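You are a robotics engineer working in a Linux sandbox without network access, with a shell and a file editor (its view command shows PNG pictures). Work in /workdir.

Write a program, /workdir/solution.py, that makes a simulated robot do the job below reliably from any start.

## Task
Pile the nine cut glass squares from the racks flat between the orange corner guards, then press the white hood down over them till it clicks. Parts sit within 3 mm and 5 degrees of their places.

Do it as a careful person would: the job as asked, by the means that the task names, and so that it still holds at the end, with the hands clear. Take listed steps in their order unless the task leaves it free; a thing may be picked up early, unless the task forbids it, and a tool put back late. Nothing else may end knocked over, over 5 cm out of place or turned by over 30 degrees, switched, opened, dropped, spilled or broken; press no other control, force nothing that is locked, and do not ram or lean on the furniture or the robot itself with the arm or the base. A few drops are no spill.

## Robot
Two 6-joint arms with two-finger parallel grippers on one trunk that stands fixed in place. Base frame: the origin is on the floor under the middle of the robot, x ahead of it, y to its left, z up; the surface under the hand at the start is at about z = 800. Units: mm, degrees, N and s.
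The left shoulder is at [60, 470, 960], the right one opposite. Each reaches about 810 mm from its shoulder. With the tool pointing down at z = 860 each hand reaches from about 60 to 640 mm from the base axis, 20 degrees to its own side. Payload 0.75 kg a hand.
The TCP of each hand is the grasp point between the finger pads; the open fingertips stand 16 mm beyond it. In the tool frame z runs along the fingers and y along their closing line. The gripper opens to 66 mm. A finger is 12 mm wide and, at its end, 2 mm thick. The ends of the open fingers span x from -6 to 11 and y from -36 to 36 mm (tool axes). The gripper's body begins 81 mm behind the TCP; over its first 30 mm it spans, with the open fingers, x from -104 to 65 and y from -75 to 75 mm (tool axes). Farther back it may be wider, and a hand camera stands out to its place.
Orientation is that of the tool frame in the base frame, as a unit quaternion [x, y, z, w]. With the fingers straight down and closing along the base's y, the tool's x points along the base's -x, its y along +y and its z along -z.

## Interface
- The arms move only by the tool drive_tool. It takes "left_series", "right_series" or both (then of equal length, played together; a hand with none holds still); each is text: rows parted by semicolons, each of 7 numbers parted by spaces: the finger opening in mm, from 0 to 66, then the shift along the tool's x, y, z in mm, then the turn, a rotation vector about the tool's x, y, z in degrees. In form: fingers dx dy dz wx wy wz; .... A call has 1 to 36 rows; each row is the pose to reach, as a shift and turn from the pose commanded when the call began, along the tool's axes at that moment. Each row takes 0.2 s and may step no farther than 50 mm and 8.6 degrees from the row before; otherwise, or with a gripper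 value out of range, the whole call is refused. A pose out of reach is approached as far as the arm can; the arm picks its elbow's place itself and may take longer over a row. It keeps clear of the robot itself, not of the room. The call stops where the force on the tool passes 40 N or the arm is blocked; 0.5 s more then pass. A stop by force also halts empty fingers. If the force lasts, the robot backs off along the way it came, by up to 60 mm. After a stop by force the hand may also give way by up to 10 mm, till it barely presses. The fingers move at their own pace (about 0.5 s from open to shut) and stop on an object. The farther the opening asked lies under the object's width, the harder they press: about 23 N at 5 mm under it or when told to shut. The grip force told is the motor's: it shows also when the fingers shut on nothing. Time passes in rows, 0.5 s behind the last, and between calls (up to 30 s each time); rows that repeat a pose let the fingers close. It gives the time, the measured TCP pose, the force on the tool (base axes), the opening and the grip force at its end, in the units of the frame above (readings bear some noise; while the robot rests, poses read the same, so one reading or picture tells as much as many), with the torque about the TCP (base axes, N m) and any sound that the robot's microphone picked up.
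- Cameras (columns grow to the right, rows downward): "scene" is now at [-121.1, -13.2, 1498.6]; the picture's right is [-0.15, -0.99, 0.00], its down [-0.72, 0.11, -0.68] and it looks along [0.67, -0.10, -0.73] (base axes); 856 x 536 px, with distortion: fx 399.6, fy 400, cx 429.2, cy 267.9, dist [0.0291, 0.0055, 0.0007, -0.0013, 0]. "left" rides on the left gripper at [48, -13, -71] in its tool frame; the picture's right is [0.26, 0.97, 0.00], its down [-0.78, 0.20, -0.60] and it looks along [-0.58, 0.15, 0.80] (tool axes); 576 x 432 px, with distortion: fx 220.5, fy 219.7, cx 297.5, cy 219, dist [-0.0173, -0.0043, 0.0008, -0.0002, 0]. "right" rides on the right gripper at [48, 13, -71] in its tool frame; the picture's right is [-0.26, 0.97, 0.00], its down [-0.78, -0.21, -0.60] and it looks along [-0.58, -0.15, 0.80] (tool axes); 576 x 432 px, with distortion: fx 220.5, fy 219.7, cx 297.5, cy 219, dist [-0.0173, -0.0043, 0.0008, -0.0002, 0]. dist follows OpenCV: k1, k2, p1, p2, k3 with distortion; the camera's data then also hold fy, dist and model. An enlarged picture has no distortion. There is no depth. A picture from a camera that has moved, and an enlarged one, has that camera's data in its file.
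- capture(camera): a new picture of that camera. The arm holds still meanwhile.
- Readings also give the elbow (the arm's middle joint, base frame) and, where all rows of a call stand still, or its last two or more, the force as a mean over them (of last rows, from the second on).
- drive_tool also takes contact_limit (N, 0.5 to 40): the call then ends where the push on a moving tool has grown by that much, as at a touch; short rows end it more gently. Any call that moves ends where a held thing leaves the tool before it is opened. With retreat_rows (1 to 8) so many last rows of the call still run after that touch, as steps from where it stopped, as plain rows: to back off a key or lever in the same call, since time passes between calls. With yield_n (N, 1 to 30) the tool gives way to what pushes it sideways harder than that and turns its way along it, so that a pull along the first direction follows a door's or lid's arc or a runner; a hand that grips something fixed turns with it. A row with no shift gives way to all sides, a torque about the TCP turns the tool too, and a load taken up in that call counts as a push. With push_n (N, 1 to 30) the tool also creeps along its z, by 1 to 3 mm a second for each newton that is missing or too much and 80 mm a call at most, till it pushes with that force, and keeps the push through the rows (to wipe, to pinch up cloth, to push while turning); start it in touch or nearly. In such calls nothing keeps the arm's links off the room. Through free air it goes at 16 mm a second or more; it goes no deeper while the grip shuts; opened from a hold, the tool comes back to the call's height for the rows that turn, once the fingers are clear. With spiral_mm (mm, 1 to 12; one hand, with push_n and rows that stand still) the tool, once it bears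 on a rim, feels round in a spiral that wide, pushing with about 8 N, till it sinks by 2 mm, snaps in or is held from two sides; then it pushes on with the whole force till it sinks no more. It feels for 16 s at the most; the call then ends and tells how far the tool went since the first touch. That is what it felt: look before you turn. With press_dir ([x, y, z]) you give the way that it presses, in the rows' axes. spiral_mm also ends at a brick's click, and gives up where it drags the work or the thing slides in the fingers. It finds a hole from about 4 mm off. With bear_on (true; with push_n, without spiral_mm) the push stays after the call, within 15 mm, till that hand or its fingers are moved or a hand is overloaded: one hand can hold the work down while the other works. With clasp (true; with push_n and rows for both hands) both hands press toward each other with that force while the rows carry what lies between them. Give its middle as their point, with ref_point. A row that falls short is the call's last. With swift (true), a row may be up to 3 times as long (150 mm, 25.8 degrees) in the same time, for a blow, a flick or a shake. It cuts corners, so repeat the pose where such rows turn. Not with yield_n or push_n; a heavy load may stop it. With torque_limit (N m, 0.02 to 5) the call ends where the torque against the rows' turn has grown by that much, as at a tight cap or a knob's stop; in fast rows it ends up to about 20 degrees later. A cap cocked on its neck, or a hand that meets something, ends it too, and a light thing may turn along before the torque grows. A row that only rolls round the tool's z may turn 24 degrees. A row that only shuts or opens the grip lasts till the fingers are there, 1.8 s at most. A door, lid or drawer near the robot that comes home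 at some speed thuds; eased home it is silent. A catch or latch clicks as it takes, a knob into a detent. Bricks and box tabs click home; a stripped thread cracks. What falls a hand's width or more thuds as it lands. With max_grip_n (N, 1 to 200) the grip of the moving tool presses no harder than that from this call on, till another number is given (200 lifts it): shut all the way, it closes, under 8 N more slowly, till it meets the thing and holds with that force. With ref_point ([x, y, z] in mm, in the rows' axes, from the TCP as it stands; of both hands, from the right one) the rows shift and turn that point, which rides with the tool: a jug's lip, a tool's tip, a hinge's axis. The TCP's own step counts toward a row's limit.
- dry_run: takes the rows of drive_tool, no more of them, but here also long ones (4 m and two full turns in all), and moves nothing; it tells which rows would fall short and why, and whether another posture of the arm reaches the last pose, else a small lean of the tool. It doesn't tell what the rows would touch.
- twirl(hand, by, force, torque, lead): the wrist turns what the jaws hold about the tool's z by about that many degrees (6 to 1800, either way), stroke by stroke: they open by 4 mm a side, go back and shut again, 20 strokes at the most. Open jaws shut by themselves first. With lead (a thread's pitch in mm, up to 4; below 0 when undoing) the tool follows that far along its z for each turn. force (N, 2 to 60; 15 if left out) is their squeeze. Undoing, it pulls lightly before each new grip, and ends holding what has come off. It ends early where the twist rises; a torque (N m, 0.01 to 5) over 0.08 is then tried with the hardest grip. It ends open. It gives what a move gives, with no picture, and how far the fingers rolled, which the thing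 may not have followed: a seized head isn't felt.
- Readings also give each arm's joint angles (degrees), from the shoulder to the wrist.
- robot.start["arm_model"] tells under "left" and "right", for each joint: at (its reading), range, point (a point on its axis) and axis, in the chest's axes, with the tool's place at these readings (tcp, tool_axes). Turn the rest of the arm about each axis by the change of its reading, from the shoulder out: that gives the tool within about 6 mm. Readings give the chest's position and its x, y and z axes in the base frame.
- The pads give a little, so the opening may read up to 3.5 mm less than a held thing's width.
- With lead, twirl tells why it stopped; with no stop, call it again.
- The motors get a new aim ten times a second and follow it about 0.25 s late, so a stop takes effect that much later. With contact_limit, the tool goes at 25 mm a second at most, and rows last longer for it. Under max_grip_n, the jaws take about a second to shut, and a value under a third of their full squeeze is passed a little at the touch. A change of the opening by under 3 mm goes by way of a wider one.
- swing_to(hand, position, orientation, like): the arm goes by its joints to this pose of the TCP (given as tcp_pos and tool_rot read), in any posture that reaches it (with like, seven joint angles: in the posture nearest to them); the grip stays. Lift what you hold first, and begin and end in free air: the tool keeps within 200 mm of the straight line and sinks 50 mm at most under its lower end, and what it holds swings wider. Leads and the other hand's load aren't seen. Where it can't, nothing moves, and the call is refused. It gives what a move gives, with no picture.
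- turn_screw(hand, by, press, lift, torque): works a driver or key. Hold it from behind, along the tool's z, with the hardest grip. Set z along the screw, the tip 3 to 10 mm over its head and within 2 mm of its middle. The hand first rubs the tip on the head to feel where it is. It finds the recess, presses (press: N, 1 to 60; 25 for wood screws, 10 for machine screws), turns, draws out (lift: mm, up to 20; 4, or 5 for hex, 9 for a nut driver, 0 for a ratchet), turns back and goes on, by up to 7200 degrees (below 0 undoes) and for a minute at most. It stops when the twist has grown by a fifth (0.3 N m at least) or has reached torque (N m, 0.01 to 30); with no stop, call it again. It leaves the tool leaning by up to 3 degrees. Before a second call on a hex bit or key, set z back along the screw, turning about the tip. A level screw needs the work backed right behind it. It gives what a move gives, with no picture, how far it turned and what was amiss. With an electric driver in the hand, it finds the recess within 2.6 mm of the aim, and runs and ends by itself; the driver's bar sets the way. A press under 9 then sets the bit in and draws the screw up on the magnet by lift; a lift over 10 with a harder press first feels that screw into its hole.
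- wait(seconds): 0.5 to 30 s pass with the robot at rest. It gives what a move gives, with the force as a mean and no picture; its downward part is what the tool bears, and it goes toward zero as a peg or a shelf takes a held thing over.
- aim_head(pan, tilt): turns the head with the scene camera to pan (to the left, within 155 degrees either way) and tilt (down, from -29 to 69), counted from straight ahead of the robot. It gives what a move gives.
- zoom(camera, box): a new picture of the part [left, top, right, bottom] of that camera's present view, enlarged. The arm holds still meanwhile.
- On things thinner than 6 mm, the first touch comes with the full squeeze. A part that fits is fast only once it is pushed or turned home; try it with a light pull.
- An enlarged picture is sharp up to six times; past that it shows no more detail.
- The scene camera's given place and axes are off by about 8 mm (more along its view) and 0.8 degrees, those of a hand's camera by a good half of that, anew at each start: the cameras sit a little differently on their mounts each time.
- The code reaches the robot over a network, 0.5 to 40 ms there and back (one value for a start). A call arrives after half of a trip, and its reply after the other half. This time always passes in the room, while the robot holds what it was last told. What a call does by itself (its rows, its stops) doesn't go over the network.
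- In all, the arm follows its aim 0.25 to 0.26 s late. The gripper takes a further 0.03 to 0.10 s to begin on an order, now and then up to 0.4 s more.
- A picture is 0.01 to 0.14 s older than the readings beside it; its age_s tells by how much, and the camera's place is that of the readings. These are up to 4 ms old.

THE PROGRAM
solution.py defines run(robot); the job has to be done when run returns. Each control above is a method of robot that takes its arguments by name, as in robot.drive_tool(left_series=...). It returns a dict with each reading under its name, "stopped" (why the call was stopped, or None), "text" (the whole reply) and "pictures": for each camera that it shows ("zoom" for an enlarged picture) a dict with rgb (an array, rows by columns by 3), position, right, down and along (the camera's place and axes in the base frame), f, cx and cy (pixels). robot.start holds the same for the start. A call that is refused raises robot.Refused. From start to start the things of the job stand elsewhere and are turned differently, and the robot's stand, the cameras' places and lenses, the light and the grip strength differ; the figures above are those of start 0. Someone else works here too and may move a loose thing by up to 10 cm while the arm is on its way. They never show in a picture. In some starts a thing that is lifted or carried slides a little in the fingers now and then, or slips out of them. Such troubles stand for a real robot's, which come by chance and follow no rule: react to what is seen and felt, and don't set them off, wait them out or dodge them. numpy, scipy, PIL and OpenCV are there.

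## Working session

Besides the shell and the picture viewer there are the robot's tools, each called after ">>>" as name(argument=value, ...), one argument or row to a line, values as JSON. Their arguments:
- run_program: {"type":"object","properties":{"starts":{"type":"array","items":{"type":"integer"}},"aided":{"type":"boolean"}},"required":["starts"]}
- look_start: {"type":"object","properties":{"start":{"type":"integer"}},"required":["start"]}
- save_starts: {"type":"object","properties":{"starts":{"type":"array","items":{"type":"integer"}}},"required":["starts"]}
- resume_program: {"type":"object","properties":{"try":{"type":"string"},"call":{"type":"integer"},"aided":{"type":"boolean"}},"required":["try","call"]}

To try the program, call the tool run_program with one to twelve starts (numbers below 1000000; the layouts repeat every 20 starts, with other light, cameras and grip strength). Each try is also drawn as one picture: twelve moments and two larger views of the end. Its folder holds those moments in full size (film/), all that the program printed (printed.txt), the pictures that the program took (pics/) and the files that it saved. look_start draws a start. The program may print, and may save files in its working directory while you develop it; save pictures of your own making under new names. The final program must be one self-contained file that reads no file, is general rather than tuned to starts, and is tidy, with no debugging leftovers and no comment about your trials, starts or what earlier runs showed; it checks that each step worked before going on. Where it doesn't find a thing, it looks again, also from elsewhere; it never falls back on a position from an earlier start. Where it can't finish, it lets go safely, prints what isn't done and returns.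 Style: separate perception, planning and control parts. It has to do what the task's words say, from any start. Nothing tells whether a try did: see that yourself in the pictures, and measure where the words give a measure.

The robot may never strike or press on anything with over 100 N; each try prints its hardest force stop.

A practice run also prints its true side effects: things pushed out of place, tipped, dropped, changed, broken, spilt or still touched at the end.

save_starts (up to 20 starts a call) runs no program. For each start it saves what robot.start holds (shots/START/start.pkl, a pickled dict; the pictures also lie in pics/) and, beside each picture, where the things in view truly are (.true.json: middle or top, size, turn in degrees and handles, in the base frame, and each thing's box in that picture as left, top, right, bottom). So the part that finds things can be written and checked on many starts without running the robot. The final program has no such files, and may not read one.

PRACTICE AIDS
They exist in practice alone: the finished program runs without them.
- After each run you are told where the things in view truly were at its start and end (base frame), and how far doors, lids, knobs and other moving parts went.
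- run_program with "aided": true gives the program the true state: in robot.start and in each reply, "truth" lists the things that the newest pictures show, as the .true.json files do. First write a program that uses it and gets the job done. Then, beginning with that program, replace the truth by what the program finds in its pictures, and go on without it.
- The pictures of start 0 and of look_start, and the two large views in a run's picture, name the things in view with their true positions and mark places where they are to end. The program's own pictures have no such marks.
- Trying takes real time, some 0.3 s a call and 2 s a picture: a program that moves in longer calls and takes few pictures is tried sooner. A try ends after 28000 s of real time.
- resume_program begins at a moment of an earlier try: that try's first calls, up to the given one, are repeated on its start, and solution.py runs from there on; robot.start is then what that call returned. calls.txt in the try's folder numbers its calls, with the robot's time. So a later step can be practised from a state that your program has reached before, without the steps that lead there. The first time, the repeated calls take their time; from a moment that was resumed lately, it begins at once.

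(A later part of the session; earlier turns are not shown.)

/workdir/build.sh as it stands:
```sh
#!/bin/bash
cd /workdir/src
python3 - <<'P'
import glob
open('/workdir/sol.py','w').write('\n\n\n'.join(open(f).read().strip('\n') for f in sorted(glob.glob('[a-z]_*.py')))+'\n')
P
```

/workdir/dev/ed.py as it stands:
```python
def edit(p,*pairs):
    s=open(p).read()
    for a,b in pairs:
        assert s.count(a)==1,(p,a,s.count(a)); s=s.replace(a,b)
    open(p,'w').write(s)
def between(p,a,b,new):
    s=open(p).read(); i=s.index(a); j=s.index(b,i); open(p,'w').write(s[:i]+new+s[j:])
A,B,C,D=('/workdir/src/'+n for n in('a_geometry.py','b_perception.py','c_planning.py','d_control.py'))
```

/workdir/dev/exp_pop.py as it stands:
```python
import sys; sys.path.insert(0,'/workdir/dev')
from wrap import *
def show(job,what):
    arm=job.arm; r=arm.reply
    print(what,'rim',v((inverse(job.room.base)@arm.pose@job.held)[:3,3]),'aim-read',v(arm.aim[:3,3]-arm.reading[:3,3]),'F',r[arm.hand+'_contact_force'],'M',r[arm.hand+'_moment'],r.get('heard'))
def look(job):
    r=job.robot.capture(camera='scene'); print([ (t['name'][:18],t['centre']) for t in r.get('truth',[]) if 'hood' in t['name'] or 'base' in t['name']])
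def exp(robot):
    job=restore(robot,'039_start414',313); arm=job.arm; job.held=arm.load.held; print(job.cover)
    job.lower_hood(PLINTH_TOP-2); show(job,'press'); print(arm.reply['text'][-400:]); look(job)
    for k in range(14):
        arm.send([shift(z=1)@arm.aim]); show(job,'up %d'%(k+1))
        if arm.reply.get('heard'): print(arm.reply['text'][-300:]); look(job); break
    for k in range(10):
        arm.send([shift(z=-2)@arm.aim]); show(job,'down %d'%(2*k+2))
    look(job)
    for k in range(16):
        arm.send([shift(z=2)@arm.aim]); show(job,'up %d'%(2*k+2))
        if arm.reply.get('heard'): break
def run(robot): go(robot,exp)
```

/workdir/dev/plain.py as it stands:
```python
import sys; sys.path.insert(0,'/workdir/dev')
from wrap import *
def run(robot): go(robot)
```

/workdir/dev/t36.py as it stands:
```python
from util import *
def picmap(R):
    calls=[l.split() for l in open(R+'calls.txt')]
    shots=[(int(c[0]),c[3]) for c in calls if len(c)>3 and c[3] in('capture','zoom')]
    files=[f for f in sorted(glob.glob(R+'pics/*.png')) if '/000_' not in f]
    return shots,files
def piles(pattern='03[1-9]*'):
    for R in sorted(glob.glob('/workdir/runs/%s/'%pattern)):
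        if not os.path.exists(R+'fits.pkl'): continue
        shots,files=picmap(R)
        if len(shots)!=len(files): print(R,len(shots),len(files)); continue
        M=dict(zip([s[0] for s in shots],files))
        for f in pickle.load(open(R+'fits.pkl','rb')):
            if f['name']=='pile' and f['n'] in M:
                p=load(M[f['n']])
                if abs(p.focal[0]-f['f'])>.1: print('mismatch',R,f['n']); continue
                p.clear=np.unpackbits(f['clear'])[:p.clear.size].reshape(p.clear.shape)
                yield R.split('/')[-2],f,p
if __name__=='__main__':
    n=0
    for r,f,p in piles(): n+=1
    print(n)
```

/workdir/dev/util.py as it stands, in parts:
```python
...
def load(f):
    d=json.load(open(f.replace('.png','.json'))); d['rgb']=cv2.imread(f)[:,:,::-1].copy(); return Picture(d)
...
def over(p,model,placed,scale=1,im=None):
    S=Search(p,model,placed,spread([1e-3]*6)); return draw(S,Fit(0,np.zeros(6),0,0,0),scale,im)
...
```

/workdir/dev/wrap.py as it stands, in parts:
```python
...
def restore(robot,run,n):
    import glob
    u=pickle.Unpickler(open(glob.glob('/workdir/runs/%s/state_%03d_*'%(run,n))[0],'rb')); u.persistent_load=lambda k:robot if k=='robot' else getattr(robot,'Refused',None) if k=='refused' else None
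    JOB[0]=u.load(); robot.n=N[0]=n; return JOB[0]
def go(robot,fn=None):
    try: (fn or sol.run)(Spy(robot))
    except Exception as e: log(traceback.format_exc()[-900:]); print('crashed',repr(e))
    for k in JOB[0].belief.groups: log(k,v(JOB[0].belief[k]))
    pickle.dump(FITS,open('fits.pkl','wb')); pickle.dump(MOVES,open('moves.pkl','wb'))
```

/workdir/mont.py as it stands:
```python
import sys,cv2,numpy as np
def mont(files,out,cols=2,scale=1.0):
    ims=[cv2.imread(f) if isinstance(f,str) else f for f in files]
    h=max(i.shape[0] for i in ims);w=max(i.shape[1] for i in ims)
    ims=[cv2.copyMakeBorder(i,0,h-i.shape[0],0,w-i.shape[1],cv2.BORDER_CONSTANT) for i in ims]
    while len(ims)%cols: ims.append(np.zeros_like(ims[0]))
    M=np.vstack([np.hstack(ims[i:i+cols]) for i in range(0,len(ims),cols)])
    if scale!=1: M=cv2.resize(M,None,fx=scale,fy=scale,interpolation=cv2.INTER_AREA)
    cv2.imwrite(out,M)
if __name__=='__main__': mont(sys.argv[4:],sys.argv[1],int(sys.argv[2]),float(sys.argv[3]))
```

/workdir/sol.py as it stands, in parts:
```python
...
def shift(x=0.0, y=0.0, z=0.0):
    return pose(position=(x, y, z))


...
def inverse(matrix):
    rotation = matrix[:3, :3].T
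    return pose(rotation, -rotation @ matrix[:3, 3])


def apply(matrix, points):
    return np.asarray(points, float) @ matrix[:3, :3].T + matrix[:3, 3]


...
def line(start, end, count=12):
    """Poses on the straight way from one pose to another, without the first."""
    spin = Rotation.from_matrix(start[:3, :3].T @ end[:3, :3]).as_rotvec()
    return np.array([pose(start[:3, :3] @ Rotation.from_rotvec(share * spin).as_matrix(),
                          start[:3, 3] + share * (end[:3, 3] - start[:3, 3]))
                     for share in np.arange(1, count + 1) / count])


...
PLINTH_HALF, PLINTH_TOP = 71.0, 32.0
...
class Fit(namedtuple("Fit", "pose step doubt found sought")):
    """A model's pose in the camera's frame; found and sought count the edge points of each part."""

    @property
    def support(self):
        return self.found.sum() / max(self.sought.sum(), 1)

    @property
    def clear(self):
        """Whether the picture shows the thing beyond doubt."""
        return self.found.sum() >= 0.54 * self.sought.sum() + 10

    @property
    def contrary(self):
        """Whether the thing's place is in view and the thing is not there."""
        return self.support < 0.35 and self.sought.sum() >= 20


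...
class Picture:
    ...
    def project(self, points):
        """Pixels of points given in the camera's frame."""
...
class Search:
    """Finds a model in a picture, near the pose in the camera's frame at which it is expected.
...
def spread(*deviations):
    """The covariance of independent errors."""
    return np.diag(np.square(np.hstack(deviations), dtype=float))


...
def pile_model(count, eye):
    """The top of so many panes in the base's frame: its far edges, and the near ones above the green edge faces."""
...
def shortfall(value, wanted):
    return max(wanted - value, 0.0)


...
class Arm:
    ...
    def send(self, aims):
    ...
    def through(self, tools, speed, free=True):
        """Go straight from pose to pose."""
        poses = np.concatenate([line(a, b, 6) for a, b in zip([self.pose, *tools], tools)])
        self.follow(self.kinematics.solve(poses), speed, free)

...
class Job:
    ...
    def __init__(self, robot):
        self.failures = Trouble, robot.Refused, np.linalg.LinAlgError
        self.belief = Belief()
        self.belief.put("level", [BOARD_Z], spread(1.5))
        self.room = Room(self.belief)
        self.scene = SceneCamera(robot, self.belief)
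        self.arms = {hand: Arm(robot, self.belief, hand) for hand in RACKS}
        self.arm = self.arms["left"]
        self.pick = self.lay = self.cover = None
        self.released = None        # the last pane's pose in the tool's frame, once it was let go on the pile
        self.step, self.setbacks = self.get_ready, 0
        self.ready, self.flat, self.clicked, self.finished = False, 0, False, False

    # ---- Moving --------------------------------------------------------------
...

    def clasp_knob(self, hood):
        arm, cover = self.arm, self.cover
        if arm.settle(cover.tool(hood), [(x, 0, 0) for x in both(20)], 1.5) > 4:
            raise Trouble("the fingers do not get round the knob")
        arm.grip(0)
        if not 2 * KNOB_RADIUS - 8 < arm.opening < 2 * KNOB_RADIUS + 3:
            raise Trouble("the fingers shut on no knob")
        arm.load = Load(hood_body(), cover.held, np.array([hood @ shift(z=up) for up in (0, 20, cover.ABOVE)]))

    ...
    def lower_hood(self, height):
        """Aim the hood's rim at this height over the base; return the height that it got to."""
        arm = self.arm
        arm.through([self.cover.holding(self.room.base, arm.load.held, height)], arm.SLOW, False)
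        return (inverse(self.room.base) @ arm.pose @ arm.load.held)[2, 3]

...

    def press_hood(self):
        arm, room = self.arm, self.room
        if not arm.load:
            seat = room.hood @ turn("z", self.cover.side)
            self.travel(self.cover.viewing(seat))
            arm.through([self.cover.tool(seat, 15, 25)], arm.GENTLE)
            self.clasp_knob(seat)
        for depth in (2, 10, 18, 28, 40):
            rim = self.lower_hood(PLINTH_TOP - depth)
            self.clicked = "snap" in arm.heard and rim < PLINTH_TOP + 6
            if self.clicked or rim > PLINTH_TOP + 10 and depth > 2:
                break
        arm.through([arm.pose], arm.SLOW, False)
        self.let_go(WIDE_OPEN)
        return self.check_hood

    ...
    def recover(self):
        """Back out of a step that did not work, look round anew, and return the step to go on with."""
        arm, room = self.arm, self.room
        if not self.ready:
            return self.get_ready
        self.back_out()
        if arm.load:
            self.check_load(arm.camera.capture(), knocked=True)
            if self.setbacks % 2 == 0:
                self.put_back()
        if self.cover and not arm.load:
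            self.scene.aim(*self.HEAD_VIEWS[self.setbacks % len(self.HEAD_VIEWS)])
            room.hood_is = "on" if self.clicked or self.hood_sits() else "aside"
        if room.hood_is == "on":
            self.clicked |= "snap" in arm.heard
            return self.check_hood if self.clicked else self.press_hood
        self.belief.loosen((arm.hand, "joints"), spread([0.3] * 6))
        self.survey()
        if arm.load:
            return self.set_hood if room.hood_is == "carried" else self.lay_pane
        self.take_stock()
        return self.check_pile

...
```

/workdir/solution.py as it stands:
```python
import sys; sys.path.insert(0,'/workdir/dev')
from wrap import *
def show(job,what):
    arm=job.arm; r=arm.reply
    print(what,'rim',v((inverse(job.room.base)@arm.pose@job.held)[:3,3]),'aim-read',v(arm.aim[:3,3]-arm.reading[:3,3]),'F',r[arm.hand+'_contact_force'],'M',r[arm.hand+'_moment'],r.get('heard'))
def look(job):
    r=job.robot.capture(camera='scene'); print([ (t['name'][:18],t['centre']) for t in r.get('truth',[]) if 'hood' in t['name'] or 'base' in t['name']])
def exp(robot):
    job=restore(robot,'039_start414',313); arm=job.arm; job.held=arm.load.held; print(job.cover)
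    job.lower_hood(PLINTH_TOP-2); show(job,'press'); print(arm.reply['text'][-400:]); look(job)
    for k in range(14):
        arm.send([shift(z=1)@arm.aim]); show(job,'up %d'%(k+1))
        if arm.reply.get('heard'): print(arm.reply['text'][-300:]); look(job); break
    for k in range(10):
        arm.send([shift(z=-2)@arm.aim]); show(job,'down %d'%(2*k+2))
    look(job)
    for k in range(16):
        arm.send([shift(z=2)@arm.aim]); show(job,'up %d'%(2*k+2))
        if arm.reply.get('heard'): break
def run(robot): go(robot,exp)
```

>>> resume_program(
  try="039_start414",
  call=313,
  aided=true,
)

```text
start 414: the program ran to its end; ended at 632 s after 29 calls; force stops 0; side effects: pile hood is still touched; picture: runs/040_start414/film.png
truly, at the start (base frame, mm): square packing base middle [334.0, -49.0, 858.0], turned 90.0 degrees; cut glass square middle [298.0, 192.0, 871.0], turned -90.0 degrees; cut glass square middle [334.0, 192.0, 871.0], turned -90.0 degrees; cut glass square middle [370.0, 192.0, 871.0], turned -90.0 degrees; cut glass square middle [406.0, 191.0, 871.0], turned -90.0 degrees; cut glass square middle [442.0, 191.0, 871.0], turned -90.0 degrees; cut glass square middle [478.0, 191.0, 871.0], turned -90.0 degrees; cut glass square middle [270.0, -208.0, 871.0], turned -90.0 degrees; cut glass square middle [306.0, -208.0, 871.0], turned -90.0 degrees; cut glass square middle [342.0, -208.0, 871.0], turned -90.0 degrees; white packing hood middle [461.0, -204.0, 855.0], turned -90.0 degrees; packing board middle [387.0, -9.0, 818.0], turned -90.0 degrees; leaflet middle [693.0, -49.0, 933.0], turned -89.0 degrees; second square of the single glass strip middle [361.0, -399.0, 802.0], turned -91.0 degrees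; first square of the single glass strip middle [252.0, -397.0, 802.0], turned -91.0 degrees; third square of the single glass strip middle [470.0, -401.0, 802.0], turned -91.0 degrees
truly, at the end (base frame, mm): square packing base middle [335.0, -49.0, 858.0], turned 90.0 degrees; cut glass square middle [336.0, -50.0, 856.0], turned 180.0 degrees; cut glass square middle [334.0, -49.0, 861.0], turned 180.0 degrees; cut glass square middle [334.0, -49.0, 866.0], turned -180.0 degrees; cut glass square middle [334.0, -49.0, 871.0], turned 180.0 degrees; cut glass square middle [335.0, -48.0, 876.0], turned -90.0 degrees; cut glass square middle [335.0, -48.0, 881.0], turned -90.0 degrees; cut glass square middle [336.0, -48.0, 886.0], turned -90.0 degrees; cut glass square middle [336.0, -48.0, 891.0], turned -90.0 degrees; cut glass square middle [336.0, -49.0, 896.0], turned -90.0 degrees; white packing hood middle [335.0, -48.0, 890.0], turned -90.0 degrees; packing board middle [387.0, -8.0, 818.0], turned -90.0 degrees; leaflet middle [693.0, -49.0, 933.0], turned -89.0 degrees; second square of the single glass strip middle [361.0, -399.0, 802.0], turned -91.0 degrees; first square of the single glass strip middle [252.0, -397.0, 802.0], turned -91.0 degrees; third square of the single glass strip middle [470.0, -401.0, 802.0], turned -91.0 degrees
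9 2.6 16.7] F [-1.4, -1.8, -3.3] M [0.02, -0.01, -0.04] None
up 6 rim [-0.9 -1.8 33.8] aim-read [2.9 2.6 17.6] F [-5.3, -8.1, -8.9] M [0.23, -0.18, -0.04] None
up 7 rim [-0.3 -1.3 35.3] aim-read [2.4 2.2 17.1] F [-4.3, -6.1, -4.1] M [0.11, -0.05, -0.01] pop

right_joint angles: [54.5, 31.2, 0.0, 68.8, 5.8, 81.2, 147.7]
right_elbow: [180.1, -303.5, 1185.5]
right joints allow a turn about the tool's z of: [20.0, -320.0]
chest position: [0.1, 0.1, 960.1]
chest axes: [[1.0, 0.0, 0.0], [0.0, 1.0, 0.0], [0.0, 0.0, 1.0]]
head pan, tilt: [0.0, 47.1]
heard: pop
[('square packing bas', [334.0, -49.0, 858.0]), ('white packing hood', [335.0, -49.0, 890.0])]
down 2 rim [-0.3 -1.2 35.6] aim-read [2.4 2.1 14.8] F [-2.7, -3.0, -2.9] M [-0.03, 0.07, 0.01] None
down 4 rim [-0.1 -0.8 35.7] aim-read [2.3 1.9 12.8] F [0.8, 1.7, 0.7] M [-0.25, 0.24, 0.08] None
down 6 rim [0.1 -0.4 35.0] aim-read [2.1 1.7 11.4] F [2.0, 2.6, 2.4] M [-0.29, 0.29, 0.03] None
down 8 rim [0.3 -0.1 34.7] aim-read [2.1 1.5 9.8] F [-1.2, 0.8, 3.7] M [-0.27, 0.31, 0.04] None
down 10 rim [-0.1 -0.6 33.7] aim-read [2.3 1.9 8.7] F [-1.1, 1.4, 9.0] M [-0.07, 0.23, -0.08] snap
down 12 rim [-0.1 -1.0 33.6] aim-read [2.4 2.2 6.9] F [-0.7, 1.2, 10.3] M [-0.18, 0.28, 0.03] None
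down 14 rim [0.0 -0.5 33.6] aim-read [2.4 2.1 4.9] F [0.4, -0.3, 10.7] M [-0.26, 0.4, 0.03] None
down 16 rim [0.4 0.2 33.5] aim-read [2.3 2.1 3.0] F [1.4, 0.6, 12.8] M [-0.28, 0.38, 0.03] None
down 18 rim [0.7 0.5 33.4] aim-read [2.3 2.1 1.1] F [1.6, -1.1, 15.0] M [-0.27, 0.41, 0.01] None
down 20 rim [0.9 1.0 33.3] aim-read [2.2 2.0 -0.8] F [-0.5, -0.6, 15.3] M [-0.26, 0.37, 0.0] None
[('square packing bas', [335.0, -49.0, 858.0]), ('white packing hood', [335.0, -49.0, 888.0])]
up 2 rim [1.0 1.0 33.3] aim-read [2.1 2.0 1.2] F [-2.5, -3.7, 10.7] M [-0.04, 0.02, -0.02] None
up 4 rim [0.9 1.0 33.4] aim-read [2.2 2.0 3.1] F [-7.0, -10.1, 1.5] M [0.18, -0.19, -0.06] None
up 6 rim [0.9 0.6 33.4] aim-read [2.2 2.1 5.1] F [-8.6, -10.9, 0.0] M [0.28, -0.33, -0.03] None
up 8 rim [0.8 0.1 33.4] aim-read [2.2 2.2 7.1] F [-6.5, -9.8, -2.6] M [0.21, -0.32, -0.08] None
up 10 rim [0.8 0.0 33.4] aim-read [2.2 2.3 9.1] F [-7.1, -8.8, -4.8] M [0.21, -0.5, -0.07] None
up 12 rim [0.7 -0.2 33.5] aim-read [2.3 2.3 11.1] F [-6.5, -8.4, -7.2] M [0.27, -0.55, -0.03] None
up 14 rim [0.5 -0.5 33.4] aim-read [2.3 2.3 13.1] F [-6.8, -7.9, -9.1] M [0.23, -0.56, -0.05] None
up 16 rim [0.5 -0.1 35.6] aim-read [2.3 1.9 12.9] F [-3.4, -4.6, -3.2] M [0.18, -0.13, -0.01] pop
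```

```bash
cd /workdir && head -24 runs/040_start414/printed.txt | cut -c1-170; cat > dev/t41.py <<'E'
from util import *
for f in sorted(glob.glob('/workdir/runs/03[5-9]*/moves.pkl')):
    M=pickle.load(open(f,'rb')); log=open(f.replace('moves.pkl','log.txt')).read().splitlines()
    k=[i for i,l in enumerate(log) if 'heard snap' in l][-1]; n=int(log[k].split()[0])
    m=[x for x in M if x['n'] in(n,n+1)]
    print(f.split('/')[-2],[l.split('off')[1][:18] for l in log[k:k+4] if 'off' in l][:2],[x['force'][2] for x in m],[l.split('Cover')[1] for l in log if 'COVER (' in l][-1][:-1])
E
cd dev; python3 t41.py
```

```text
Cover(yaw=270, tilt=0, side=0)
press rim [-0.9 -1.8 33.7] aim-read [2.9 2.6 11.7] F [1.6, 2.2, 6.8] M [-0.23, 0.26, 0.02] snap
 6.8]
right_moment: [-0.23, 0.26, 0.02]
right_opening: 28.4
right_finger_force: 30.0
right_joint angles: [54.5, 31.2, 0.0, 69.1, 5.8, 81.0, 147.7]
right_elbow: [180.1, -303.5, 1185.5]
right joints allow a turn about the tool's z of: [20.0, -320.0]
chest position: [-0.1, 0.0, 960.1]
chest axes: [[1.0, 0.0, 0.0002], [0.0, 1.0, 0.0002], [-0.0002, -0.0002, 1.0]]
head pan, tilt: [0.0, 47.1]
heard: snap
[('square packing bas', [334.0, -49.0, 858.0]), ('white packing hood', [334.0, -49.0, 888.0])]
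up 1 rim [-0.9 -1.8 33.7] aim-read [2.9 2.6 12.7] F [-2.6, -2.5, 1.6] M [-0.09, 0.07, 0.0] None
up 2 rim [-0.8 -1.7 33.7] aim-read [2.9 2.6 13.7] F [-1.6, -2.5, -0.5] M [-0.07, -0.03, 0.0] None
up 3 rim [-0.8 -1.7 33.7] aim-read [2.9 2.6 14.7] F [-6.1, -8.4, -6.3] M [0.18, -0.16, -0.06] None
up 4 rim [-0.8 -1.7 33.7] aim-read [2.9 2.6 15.7] F [-2.3, -2.3, -3.3] M [0.06, -0.09, -0.05] None
up 5 rim [-0.8 -1.7 33.7] aim-read [2.9 2.6 16.7] F [-1.4, -1.8, -3.3] M [0.02, -0.01, -0.04] None
up 6 rim [-0.9 -1.8 33.8] aim-read [2.9 2.6 17.6] F [-5.3, -8.1, -8.9] M [0.23, -0.18, -0.04] None
up 7 rim [-0.3 -1.3 35.3] aim-read [2.4 2.2 17.1] F [-4.3, -6.1, -4.1] M [0.11, -0.05, -0.01] pop

right_joint angles: [54.5, 31.2, 0.0, 68.8, 5.8, 81.2, 147.7]
right_elbow: [180.1, -303.5, 1185.5]
035_start100 [' [0.7 1.2 4.1] 0.9', ' [0.2 0.1 -0.1] 0.'] [-4.2, 1.5] (yaw=210, tilt=30, side=0)
035_start103 [' [-0.2 0.1 16.8] 1', ' [-0.5 -0.1 0.2] 0'] [16.1, -2.9] (yaw=285, tilt=50, side=0)
035_start107 [' [-0.7 -0.5 3.8] 0', ' [-0.2 -0.2 0.1] 0'] [3.6, 0.5] (yaw=300, tilt=30, side=0)
035_start110 [' [-0.7 0.5 4.7] 0.', ' [-0.3 -0.2 0.1] 0'] [7.2, -5.9] (yaw=195, tilt=15, side=90)
035_start112 [' [0.3 -1.0 3.9] 0.', ' [-0.1 -0.1 0.0] 0'] [1.0, -1.6] (yaw=150, tilt=60, side=90)
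035_start113 [' [-0.7 0.6 5.4] 0.', ' [-0.3 -0.2 -0.1] '] [2.9, -3.3] (yaw=45, tilt=-30, side=0)
035_start115 [' [-0.4 0.5 4.0] 0.', ' [-0.1 -0.1 -0.0] '] [5.8, -2.0] (yaw=285, tilt=40, side=0)
035_start116 [' [1.2 0.2 11.0] 0.', ' [-0.3 -0.1 0.1] 0'] [5.2, -2.4] (yaw=60, tilt=-40, side=0)
035_start117 [' [1.1 -0.4 11.8] 0', ' [-0.3 -0.3 0.1] 0'] [9.1, -1.2] (yaw=225, tilt=30, side=0)
035_start119 [' [-0.3 0.3 5.2] 0.', ' [0.1 -0.1 -0.0] 0'] [-0.2, -4.1] (yaw=240, tilt=30, side=0)
037_start201 [' [-1.1 0.2 4.1] 0.', ' [-0.3 0.0 -0.2] 0'] [-2.0, 0.3] (yaw=270, tilt=50, side=0)
037_start205 [' [0.4 1.0 19.0] 1.', ' [0.0 -0.1 0.0] 0.'] [3.8, -2.1] (yaw=15, tilt=-60, side=0)
038_start300 [' [-0.1 1.0 4.7] 0.', ' [-0.8 -0.7 -0.2] '] [6.0, -5.8] (yaw=210, tilt=30, side=0)
038_start303 [' [-0.7 -1.7 3.1] 0', ' [-0.2 -0.1 0.1] 0'] [2.4, -3.5] (yaw=285, tilt=50, side=0)
038_start307 [' [-0.8 -0.7 4.0] 0', ' [0.0 0.0 0.0] 0.0'] [-0.8, -3.7] (yaw=300, tilt=30, side=0)
038_start310 [' [-1.4 0.8 4.5] 0.', ' [-0.3 0.0 0.1] 0.'] [6.6, -1.5] (yaw=135, tilt=15, side=90)
038_start312 [' [0.3 1.6 12.7] 1.', ' [-0.2 0.0 -0.2] 0'] [-1.1, -2.5] (yaw=270, tilt=60, side=0)
038_start313 [' [0.3 0.0 5.3] 0.2', ' [-0.2 -0.2 -0.0] '] [1.9, -2.8] (yaw=60, tilt=-30, side=0)
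038_start316 [' [0.8 0.7 10.6] 1.', ' [-0.2 -0.1 0.1] 0'] [5.4, 0.3] (yaw=60, tilt=-40, side=0)
038_start317 [' [-1.1 0.1 3.9] 0.', ' [-0.1 -0.2 0.1] 0'] [1.4, -4.4] (yaw=225, tilt=30, side=90)
038_start319 [' [1.2 -0.3 4.8] 0.', ' [-0.1 -0.2 0.1] 0'] [6.8, -4.6] (yaw=240, tilt=30, side=0)
038_start321 [' [0.2 0.2 11.5] 0.', ' [-0.1 -0.1 0.2] 0'] [4.5, -0.6] (yaw=345, tilt=-50, side=90)
038_start325 [' [0.3 -0.5 4.0] 0.', ' [0.0 -0.1 0.0] 0.'] [-3.6, -5.0] (yaw=15, tilt=-60, side=0)
039_start315 [' [0.3 0.5 4.8] 0.4', ' [-0.0 -0.2 -0.0] '] [4.0, -1.6] (yaw=285, tilt=40, side=0)
039_start335 [' [-0.8 -0.1 3.9] 0', ' [-0.1 -0.1 -0.0] '] [4.8, -0.2] (yaw=285, tilt=40, side=0)
039_start402 [' [1.1 -0.4 4.6] 0.', ' [-0.1 -0.0 0.0] 0'] [-0.6, -1.5] (yaw=345, tilt=-15, side=90)
039_start404 [' [-1.5 0.1 11.2] 0', ' [-0.3 -0.2 0.2] 0'] [9.9, -2.5] (yaw=285, tilt=15, side=270)
039_start406 [' [0.4 -1.7 11.4] 0', ' [-0.8 -0.4 0.3] 0'] [9.5, -8.8] (yaw=195, tilt=15, side=0)
039_start408 [' [-0.0 -0.2 2.9] 0', ' [-0.1 -0.1 0.0] 0'] [-1.1, -2.7] (yaw=315, tilt=15, side=0)
039_start409 [' [2.4 -0.5 11.3] 1', ' [-0.1 -0.1 -0.1] '] [1.1, -4.7] (yaw=165, tilt=50, side=0)
039_start411 [' [0.8 0.1 4.4] 0.7', ' [-0.1 -0.1 0.0] 0'] [-0.6, -0.8] (yaw=150, tilt=40, side=90)
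039_start414 [' [-0.7 -0.9 4.4] 0', ' [0.4 -0.2 1.4] 0.'] [1.9, -3.7] (yaw=270, tilt=0, side=0)
039_start418 [' [1.5 0.4 12.3] 1.', ' [-0.8 0.2 -0.2] 0'] [6.4, -0.3] (yaw=15, tilt=-60, side=0)
039_start441 [' [0.1 -0.3 11.6] 0', ' [0.0 -0.1 0.0] 0.'] [4.0, 1.1] (yaw=270, tilt=50, side=0)
039_start457 [' [-0.5 0.9 4.2] 0.', ' [-0.1 -0.0 0.1] 0'] [3.1, -2.9] (yaw=225, tilt=30, side=90)
```

```bash
cd /workdir/dev && python3 - <<'E'
from ed import *
edit(D,('''        self.ready, self.flat, self.clicked, self.finished = False, 0, False, False
''','''        self.ready, self.flat, self.finished = False, 0, False
'''),
('''    def clasp_knob(self, hood):
''','''    @property
    def clicked(self):
        """Whether the hood's catch was heard to take, and has not popped open since."""
        return self.arm.heard.rfind("snap") > self.arm.heard.rfind("pop")

    def clasp_knob(self, hood):
'''),
('''    def press_hood(self):
        arm, room''','''    def press_hood(self):
        """Press till the catch takes. Some push stays till the jaws are open, for a light pull undoes the catch."""
        arm, room'''),
('''            rim = self.lower_hood(PLINTH_TOP - depth)
            self.clicked = "snap" in arm.heard and rim < PLINTH_TOP + 6
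            if self.clicked or rim > PLINTH_TOP + 10 and depth > 2:
                break
        arm.through([arm.pose], arm.SLOW, False)
''','''            high = self.lower_hood(PLINTH_TOP - depth) - PLINTH_TOP
            if self.clicked or high > 10 and depth > 2:
                break
        arm.send(line(arm.aim, shift(z=shortfall(7, depth + high)) @ arm.aim, 4))
'''),
('''            self.clicked |= "snap" in arm.heard
''',''))
E
cd .. && ./build.sh && cat > dev/exp_pop2.py <<'E'
import sys; sys.path.insert(0,'/workdir/dev')
from exp_pop import *
def exp(robot):
    job=restore(robot,'039_start414',313); arm=job.arm; job.held=arm.load.held
    a=arm.aim; up=lambda *zs:[shift(z=z)@a for z in zs]
    arm.send(up(*np.linspace(0,-26,8),-26,-26,*np.linspace(-26,0,8))); show(job,'down up'); look(job)
    arm.send(up(*np.linspace(0,-26,8))); show(job,'down'); look(job)
    arm.send(up(*np.linspace(-26,0,8),0,*np.linspace(0,-26,8))); show(job,'up down'); look(job)
    arm.send(up(*np.linspace(-26,0,8),0,*np.linspace(0,-26,8),-26,*np.linspace(-26,0,8))); show(job,'up down up'); look(job)
    print(repr(arm.heard),job.clicked)
    step=job.press_hood
    while step: step=step(); print(repr(arm.heard))
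    look(job)
def run(robot): go(robot,exp)
E
cp dev/exp_pop2.py solution.py
```

```text
(no output)
```

>>> resume_program(
  try="039_start414",
  call=313,
  aided=true,
)

```text
start 414: the program ran to its end; ended at 641 s after 15 calls; force stops 0; side effects: none; picture: runs/041_start414/film.png
truly, at the start (base frame, mm): square packing base middle [334.0, -49.0, 858.0], turned 90.0 degrees; cut glass square middle [298.0, 192.0, 871.0], turned -90.0 degrees; cut glass square middle [334.0, 192.0, 871.0], turned -90.0 degrees; cut glass square middle [370.0, 192.0, 871.0], turned -90.0 degrees; cut glass square middle [406.0, 191.0, 871.0], turned -90.0 degrees; cut glass square middle [442.0, 191.0, 871.0], turned -90.0 degrees; cut glass square middle [478.0, 191.0, 871.0], turned -90.0 degrees; cut glass square middle [270.0, -208.0, 871.0], turned -90.0 degrees; cut glass square middle [306.0, -208.0, 871.0], turned -90.0 degrees; cut glass square middle [342.0, -208.0, 871.0], turned -90.0 degrees; white packing hood middle [461.0, -204.0, 855.0], turned -90.0 degrees; packing board middle [387.0, -9.0, 818.0], turned -90.0 degrees; leaflet middle [693.0, -49.0, 933.0], turned -89.0 degrees; second square of the single glass strip middle [361.0, -399.0, 802.0], turned -91.0 degrees; first square of the single glass strip middle [252.0, -397.0, 802.0], turned -91.0 degrees; third square of the single glass strip middle [470.0, -401.0, 802.0], turned -91.0 degrees
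truly, at the end (base frame, mm): square packing base middle [335.0, -49.0, 858.0], turned 90.0 degrees; white packing hood middle [335.0, -49.0, 888.0], turned -90.0 degrees; single glass square middle [258.0, -567.0, 802.0], turned -83.0 degrees; first square of the single glass strip middle [252.0, -397.0, 802.0], turned -91.0 degrees; second square of the single glass strip middle [361.0, -399.0, 802.0], turned -91.0 degrees; third square of the single glass strip middle [470.0, -401.0, 802.0], turned -91.0 degrees
down up rim [0.7 -0.6 46.8] aim-read [1.7 1.6 14.7] F [-3.9, -5.3, -4.0] M [0.16, -0.11, -0.03] None
[('square packing bas', [334.0, -49.0, 858.0]), ('white packing hood', [335.0, -49.0, 901.0])]
down rim [1.2 1.2 35.2] aim-read [1.5 1.0 0.3] F [-1.3, -2.4, 12.1] M [-0.18, 0.36, -0.04] None
[('square packing bas', [334.0, -49.0, 858.0]), ('white packing hood', [335.0, -49.0, 889.0])]
up down rim [0.7 0.8 33.9] aim-read [2.0 1.6 1.5] F [-1.0, -3.6, 12.7] M [0.06, -0.02, 0.02] snap
[('square packing bas', [334.0, -49.0, 858.0]), ('white packing hood', [335.0, -49.0, 888.0])]
up down up rim [0.3 -0.4 46.0] aim-read [2.0 1.7 15.4] F [-3.2, -5.0, -4.6] M [0.16, -0.09, -0.02] pop
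[('square packing bas', [335.0, -49.0, 858.0]), ('white packing hood', [335.0, -49.0, 900.0])]
'snappop' False
'snappopsnap'
'snappopsnap'
[('square packing bas', [335.0, -49.0, 858.0]), ('white packing hood', [335.0, -49.0, 888.0])]
```

```bash
cd /workdir && cp dev/plain.py solution.py; grep -n "pile" runs/039_start404/log.txt | cut -c1-90; python3 mont.py pics/m.png 3 0.85 runs/039_start335/o234_rack.jpg runs/039_start335/o242_pane.jpg runs/039_start335/o249_pane.jpg runs/039_start411/o253_rack.jpg runs/039_start411/o255_rack.jpg runs/039_start404/o110_rack.jpg
```

```text
49:45 pile [0.3 -0.0 1.7 -0.0 0.0 0.1] sup 0.95/146 z2 0 prior [0.8 0.8 3.0 0.4 0.4 0.7] 1
50:45 pile [0.3 -0.0 1.6 -0.1 0.0 0.1] sup 0.95/146 z2 0 prior [0.8 0.8 3.0 2.5 2.5 0.7] 1
86:74 pile [-0.9 -0.6 0.4 -0.2 -0.1 0.0] sup 0.96/147 z2 2 prior [0.8 0.8 3.0 0.4 0.4 0.7]
87:74 pile [-0.8 -0.7 0.3 -0.2 -0.1 0.0] sup 0.96/147 z2 2 prior [0.8 0.8 3.0 2.5 2.5 0.7]
123:104 pile [0.3 0.1 1.5 -0.1 -0.1 0.0] sup 0.96/148 z2 1 prior [0.8 0.8 3.0 0.4 0.4 0.7]
124:104 pile [0.3 0.0 1.4 -0.2 -0.2 0.1] sup 0.96/148 z2 0 prior [0.8 0.8 3.0 2.5 2.5 0.7]
160:135 pile [-0.4 0.0 -2.8 -0.0 -0.0 0.1] sup 1.00/55 z2 1 prior [0.8 0.8 3.0 0.4 0.4 0.7
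161:135 pile [-0.4 0.0 -2.6 -0.2 -0.4 0.1] sup 1.00/55 z2 1 prior [0.8 0.8 3.0 2.5 2.5 0.7
163:138 pile [-0.6 0.0 -1.5 -0.4 -0.1 -0.1] sup 0.72/148 z2 2 prior [0.8 0.8 3.0 0.4 0.4 0
164:138 pile [0.0 0.4 -1.0 -0.5 -1.8 0.8] sup 0.92/149 z2 2 prior [0.8 0.8 3.0 2.5 2.5 0.7
166:139 pile [-0.7 0.0 -1.5 -0.4 -0.1 -0.1] sup 0.72/148 z2 2 prior [0.8 0.8 3.0 0.4 0.4 0
167:139 pile [-0.0 0.4 -1.0 -0.6 -1.8 0.8] sup 0.92/149 z2 2 prior [0.8 0.8 3.0 2.5 2.5 0.
202:168 pile [0.9 1.0 -0.6 -0.3 -0.1 0.1] sup 0.89/99 z2 3 prior [0.8 0.8 3.0 0.4 0.4 0.7]
203:168 pile [0.7 0.6 -0.1 -1.5 -0.1 -0.1] sup 0.87/94 z2 2 prior [0.8 0.8 3.0 2.5 2.5 0.7
237:202 pile [-0.4 0.2 -1.0 -0.4 -0.2 0.0] sup 0.94/149 z2 2 prior [0.8 0.8 3.0 0.4 0.4 0.
238:202 pile [-0.2 -0.0 -1.3 -0.7 -0.6 0.1] sup 0.94/150 z2 0 prior [0.8 0.8 3.0 2.5 2.5 0
273:231 pile [0.7 1.0 -0.2 -0.4 -0.3 -0.0] sup 0.93/152 z2 4 prior [0.8 0.8 3.0 0.4 0.4 0.
274:231 pile [0.9 0.7 -0.5 -0.7 -0.5 0.0] sup 0.93/152 z2 2 prior [0.8 0.8 3.0 2.5 2.5 0.7
307:260 pile [-1.3 -0.7 0.4 -0.3 -0.2 0.1] sup 0.91/155 z2 4 prior [0.8 0.8 3.0 0.4 0.4 0.
308:260 pile [-1.2 -0.8 0.2 -0.5 -0.5 0.1] sup 0.90/156 z2 3 prior [0.8 0.8 3.0 2.5 2.5 0.
343:289 pile [0.5 0.7 0.5 -0.3 -0.2 0.0] sup 0.88/169 z2 2 prior [0.8 0.8 3.0 0.4 0.4 0.7]
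344:289 pile [0.7 0.5 0.3 -0.5 -0.4 0.1] sup 0.88/169 z2 1 prior [0.8 0.8 3.0 2.5 2.5 0.7]
```

View /workdir/pics/m.png

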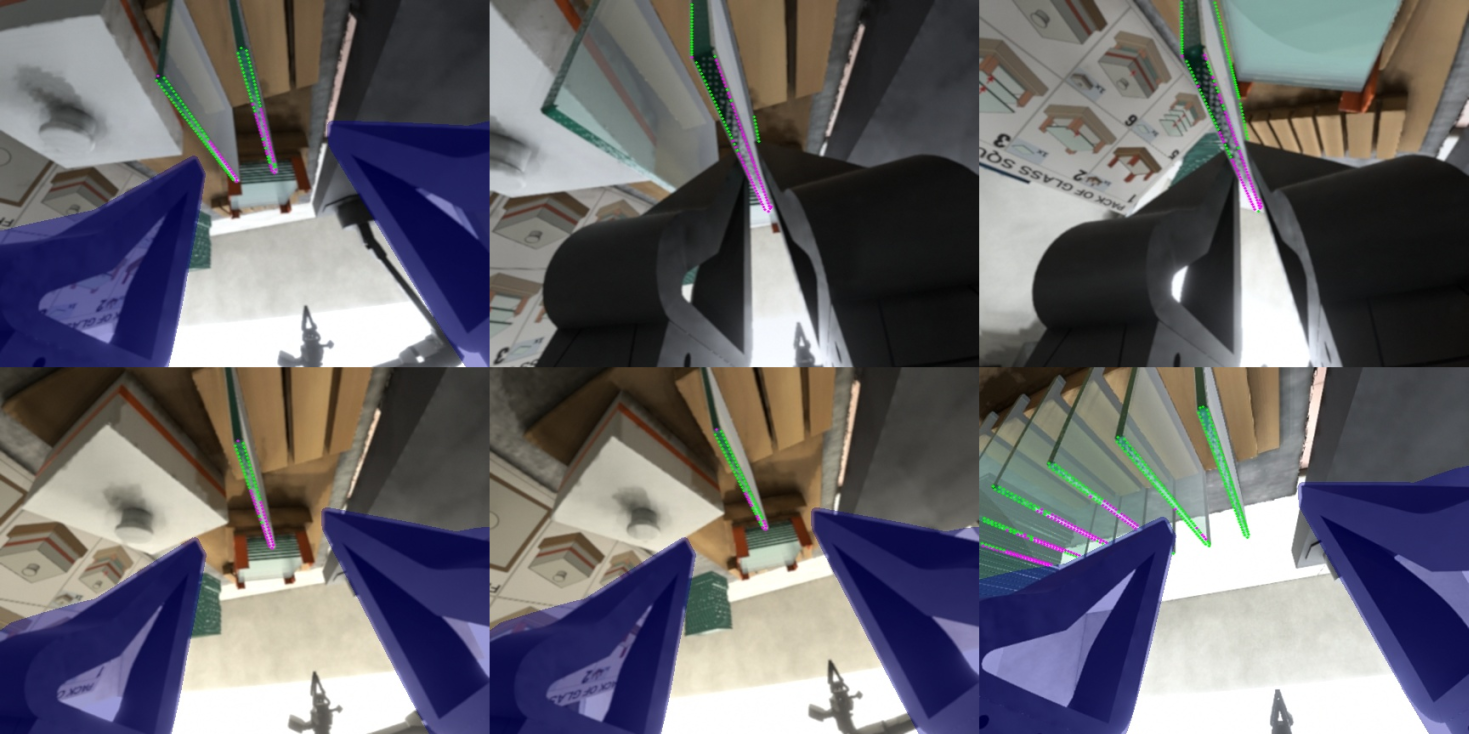

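```bash
cd /workdir/dev && cat > t42.py <<'E'
from t36 import *
def pic(run,n):
    R='/workdir/runs/%s/'%run; shots,files=picmap(R); return dict(zip([s[0] for s in shots],files))[n]
if __name__=='__main__':
  ims=[]
  for run,n,(x,y) in(('039_start335',249,(210,50)),('039_start335',234,(180,50)),('039_start411',253,(210,50)),('039_start404',110,(20,50))):
    p=load(pic(run,n)); im=p.rgb[y:y+200,x:x+150,::-1].astype(np.uint8); t=np.clip(128+600*p.tone[y:y+200,x:x+150,0],0,255).astype(np.uint8)
    ims.append(np.vstack([cv2.resize(a,None,fx=2.5,fy=2.5,interpolation=cv2.INTER_CUBIC) for a in(im,np.dstack([t]*3))]))
  cv2.imwrite('/workdir/pics/m.png',np.hstack(ims))
E
python3 t42.py
```

```text
(no output)
```

View /workdir/pics/m.png

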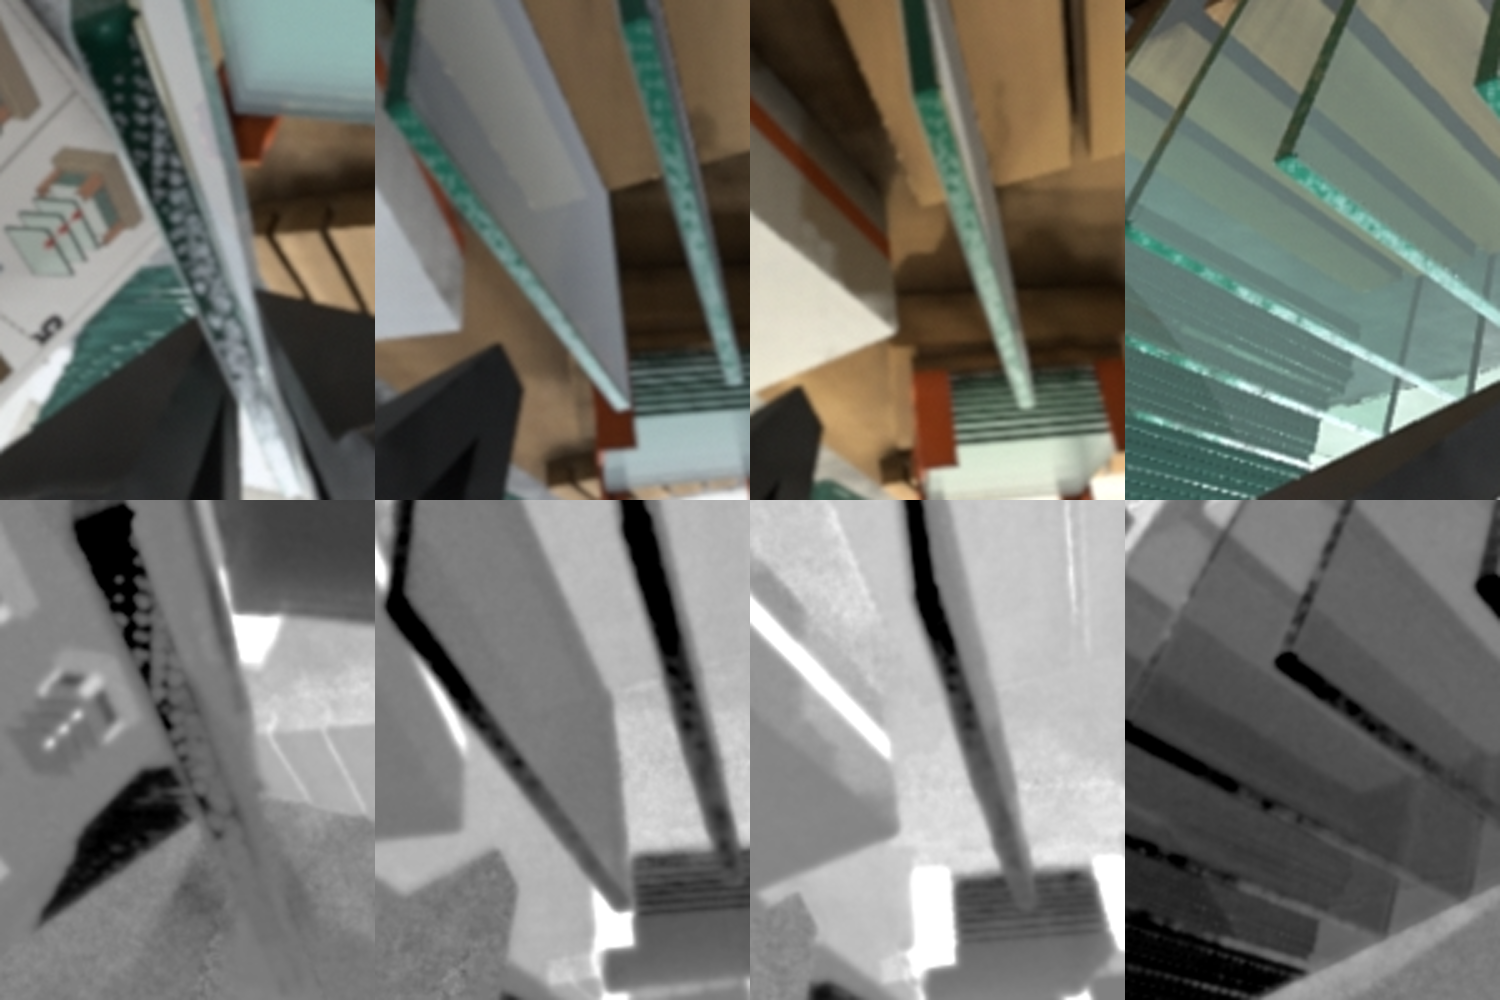

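```bash
cd /workdir/dev && cat > t43.py <<'E'
from t36 import *
ims=[]
for r,f,p in piles('039_start404'):
    if f['n']==138:
        m=pile_model(f['piled'],inverse(f['expected'])[:3,3]); im=over(p,m,f['pose'],2); c=p.project(apply(f['pose'],(0,0,65)))*2; x,y=(c-(380,270)).astype(int)
        ims.append(im[y:y+540,x:x+760]); raw=cv2.resize(p.rgb[:,:,::-1].astype(np.uint8),None,fx=2,fy=2,interpolation=cv2.INTER_CUBIC)[y:y+540,x:x+760]
cv2.imwrite('/workdir/pics/m.png',np.hstack([raw,ims[0]]))
E
python3 t43.py; cd ..; python3 - <<'E'
import re,glob,numpy as np
rows=[]
for f in glob.glob('runs/03[5-9]*/log.txt'):
    best={}
    for l in open(f):
        w=l.split()
        if len(w)>2 and w[1]=='pane':
            s=float(re.search(r'sup (\S+)/',l).group(1)); best.setdefault(w[0],[]).append(s)
    rows+=[(max(b),f.split('/')[1],n) for n,b in best.items() if len(b)==3]
rows.sort(); print(len(rows),rows[:25])
E
```

```text
997 [(0.63, '039_start335', '249'), (0.65, '038_start317', '28'), (0.68, '039_start335', '266'), (0.68, '039_start335', '268'), (0.68, '039_start335', '273'), (0.69, '039_start335', '264'), (0.69, '039_start335', '302'), (0.69, '039_start411', '236'), (0.7, '038_start317', '33'), (0.7, '038_start317', '36'), (0.7, '039_start335', '245'), (0.7, '039_start411', '277'), (0.71, '039_start335', '310'), (0.72, '035_start107', '38'), (0.72, '039_start335', '260'), (0.73, '039_start335', '276'), (0.73, '039_start335', '307'), (0.73, '039_start411', '207'), (0.74, '039_start414', '227'), (0.75, '035_start107', '57'), (0.75, '035_start107', '67'), (0.75, '037_start201', '217'), (0.76, '035_start107', '28'), (0.76, '035_start107', '61'), (0.76, '035_start107', '86')]
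```

View /workdir/pics/m.png

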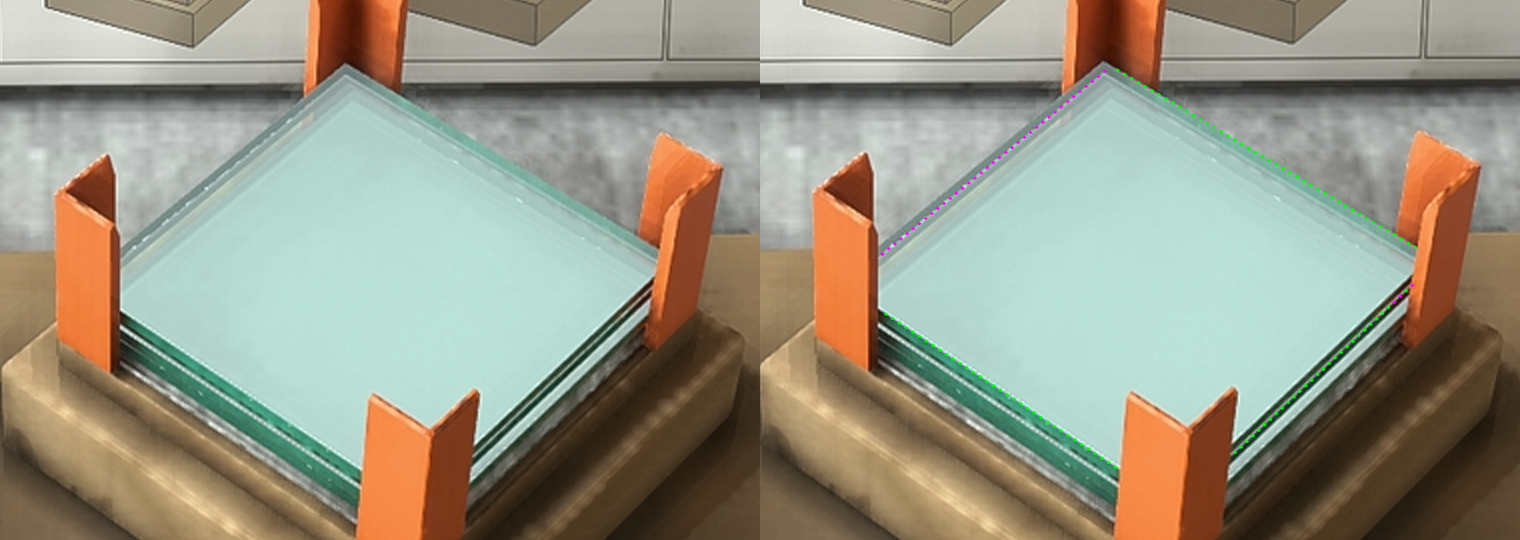

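```bash
cd /workdir/dev && cat > t44.py <<'E'
from t36 import *
import sys
def variant(k):
    def f(steps,cue):
        red,light,orange=np.moveaxis(steps,-1,0)
        pale=[-red,-light,-red-light,np.maximum(-red,-light),-red-0.5*light][k]
        return np.select([cue==ORANGE,cue==GREEN,cue==PALE],[-orange,red,pale],np.hypot(red,light))
    return f
half=int(sys.argv[1]); out=[]; seen=set()
for r,f,p in piles('03[2-9]*'):
    if (r,f['n']) in seen: continue
    seen.add((r,f['n']))
    if len(seen)%2!=half: continue
    eye=inverse(f['expected'])[:3,3]; row=[]
    for k in (0,1,2,4):
        sol.edge_strength=variant(k)
        for extra in (0,1):
            m=pile_model(max(f['piled'],1)+extra,eye)
            g=max((Search(p,m,f['expected'],spread(.8,.8,3,t,t,.7)).best(3) for t in(.4,2.5)),key=lambda g:g.support)
            row+=[g.step[2],np.hypot(*g.step[3:5]),g.support,g.found.min(),g.step[2]+54.5*np.radians(abs(g.step[3:5]).sum())]
    out.append((r,f['n'],f['piled'],row))
pickle.dump(out,open('/tmp/piles%d.pkl'%half,'wb'))
E
export OMP_NUM_THREADS=1; (python3 t44.py 0 > /tmp/a0 2>&1 &) ; python3 t44.py 1; sleep 20; cat /tmp/a0
```

```text
Still running in the background as job /tmp/bash_jobs.1000/6c4b54736565 (pid 4436).
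```

```bash
sleep 15; ls -la /tmp/piles?.pkl; cat /tmp/a0; python3 - <<'E'
import pickle,numpy as np
np.set_printoptions(precision=2,suppress=True,linewidth=170)
O=sum((pickle.load(open('/tmp/piles%d.pkl'%k,'rb')) for k in(0,1)),[])
A=np.array([o[3] for o in O]).reshape(-1,4,2,5); ok=np.array(['032_start49' not in o[0] for o in O]); print(len(O))
acc=lambda a:(a[...,2]>.68)&(a[...,3]>12)&(a[...,0]>-2.4)&(a[...,0]<3.2)&(a[...,4]<5)
for k,name in enumerate(('red','light','red+light','red+.5light')):
    print(name,'good rejected',(~acc(A[ok,k,0])).sum(),'count+1 accepted',acc(A[ok,k,1]).sum(),'empty accepted',acc(A[~ok,k,0]).sum(),A[~ok,k,0].max(0))
    print(np.percentile(A[ok,k,0],[0,1,5,50,95,99,100],axis=0).T[[0,1,2,4]]); print(' +1 z',np.percentile(A[ok,k,1,0],[0,50,95,99,100]))
E
```

```text
-rw-r--r-- 1 agent agent 166011 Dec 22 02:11 /tmp/piles0.pkl
-rw-r--r-- 1 agent agent 166796 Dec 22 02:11 /tmp/piles1.pkl
423
red good rejected 3 count+1 accepted 1 empty accepted 0 [-1.93  1.62  0.62  1.   -0.22]
[[-2.8  -1.13 -0.68  0.88  1.73  1.95  2.11]
 [ 0.04  0.06  0.11  0.42  0.95  1.84  2.05]
 [ 0.76  0.78  0.86  0.97  0.99  0.99  1.  ]
 [-2.74 -0.36  0.1   1.34  2.32  2.73  2.89]]
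 +1 z [-6.57 -3.74 -2.78 -2.51 -2.38]
light good rejected 3 count+1 accepted 2 empty accepted 0 [-4.1   1.3   0.97 41.   -2.57]
[[-1.38 -1.1  -0.6   0.95  1.73  1.97  2.18]
 [ 0.01  0.03  0.08  0.37  0.81  0.95  1.6 ]
 [ 0.79  0.88  0.94  1.    1.    1.    1.  ]
 [-1.18 -0.42  0.11  1.33  2.27  2.54  2.87]]
 +1 z [-6.01 -3.71 -2.77 -2.5  -2.34]
red+light good rejected 3 count+1 accepted 2 empty accepted 0 [-4.07  1.27  0.97 41.   -2.58]
[[-1.42 -1.1  -0.65  0.93  1.73  1.92  2.18]
 [ 0.01  0.05  0.1   0.39  0.83  0.97  1.61]
 [ 0.79  0.88  0.94  1.    1.    1.    1.  ]
 [-1.21 -0.38  0.13  1.33  2.28  2.48  2.89]]
 +1 z [-6.03 -3.71 -2.76 -2.49 -2.34]
red+.5light good rejected 3 count+1 accepted 2 empty accepted 0 [-4.03  1.22  0.96 41.   -2.57]
[[-1.44 -1.16 -0.61  0.91  1.72  1.96  2.18]
 [ 0.02  0.06  0.1   0.39  0.83  1.01  1.61]
 [ 0.79  0.88  0.93  0.99  1.    1.    1.  ]
 [-1.23 -0.36  0.14  1.34  2.3   2.61  2.87]]
 +1 z [-6.04 -3.71 -2.78 -2.52 -2.34]
```

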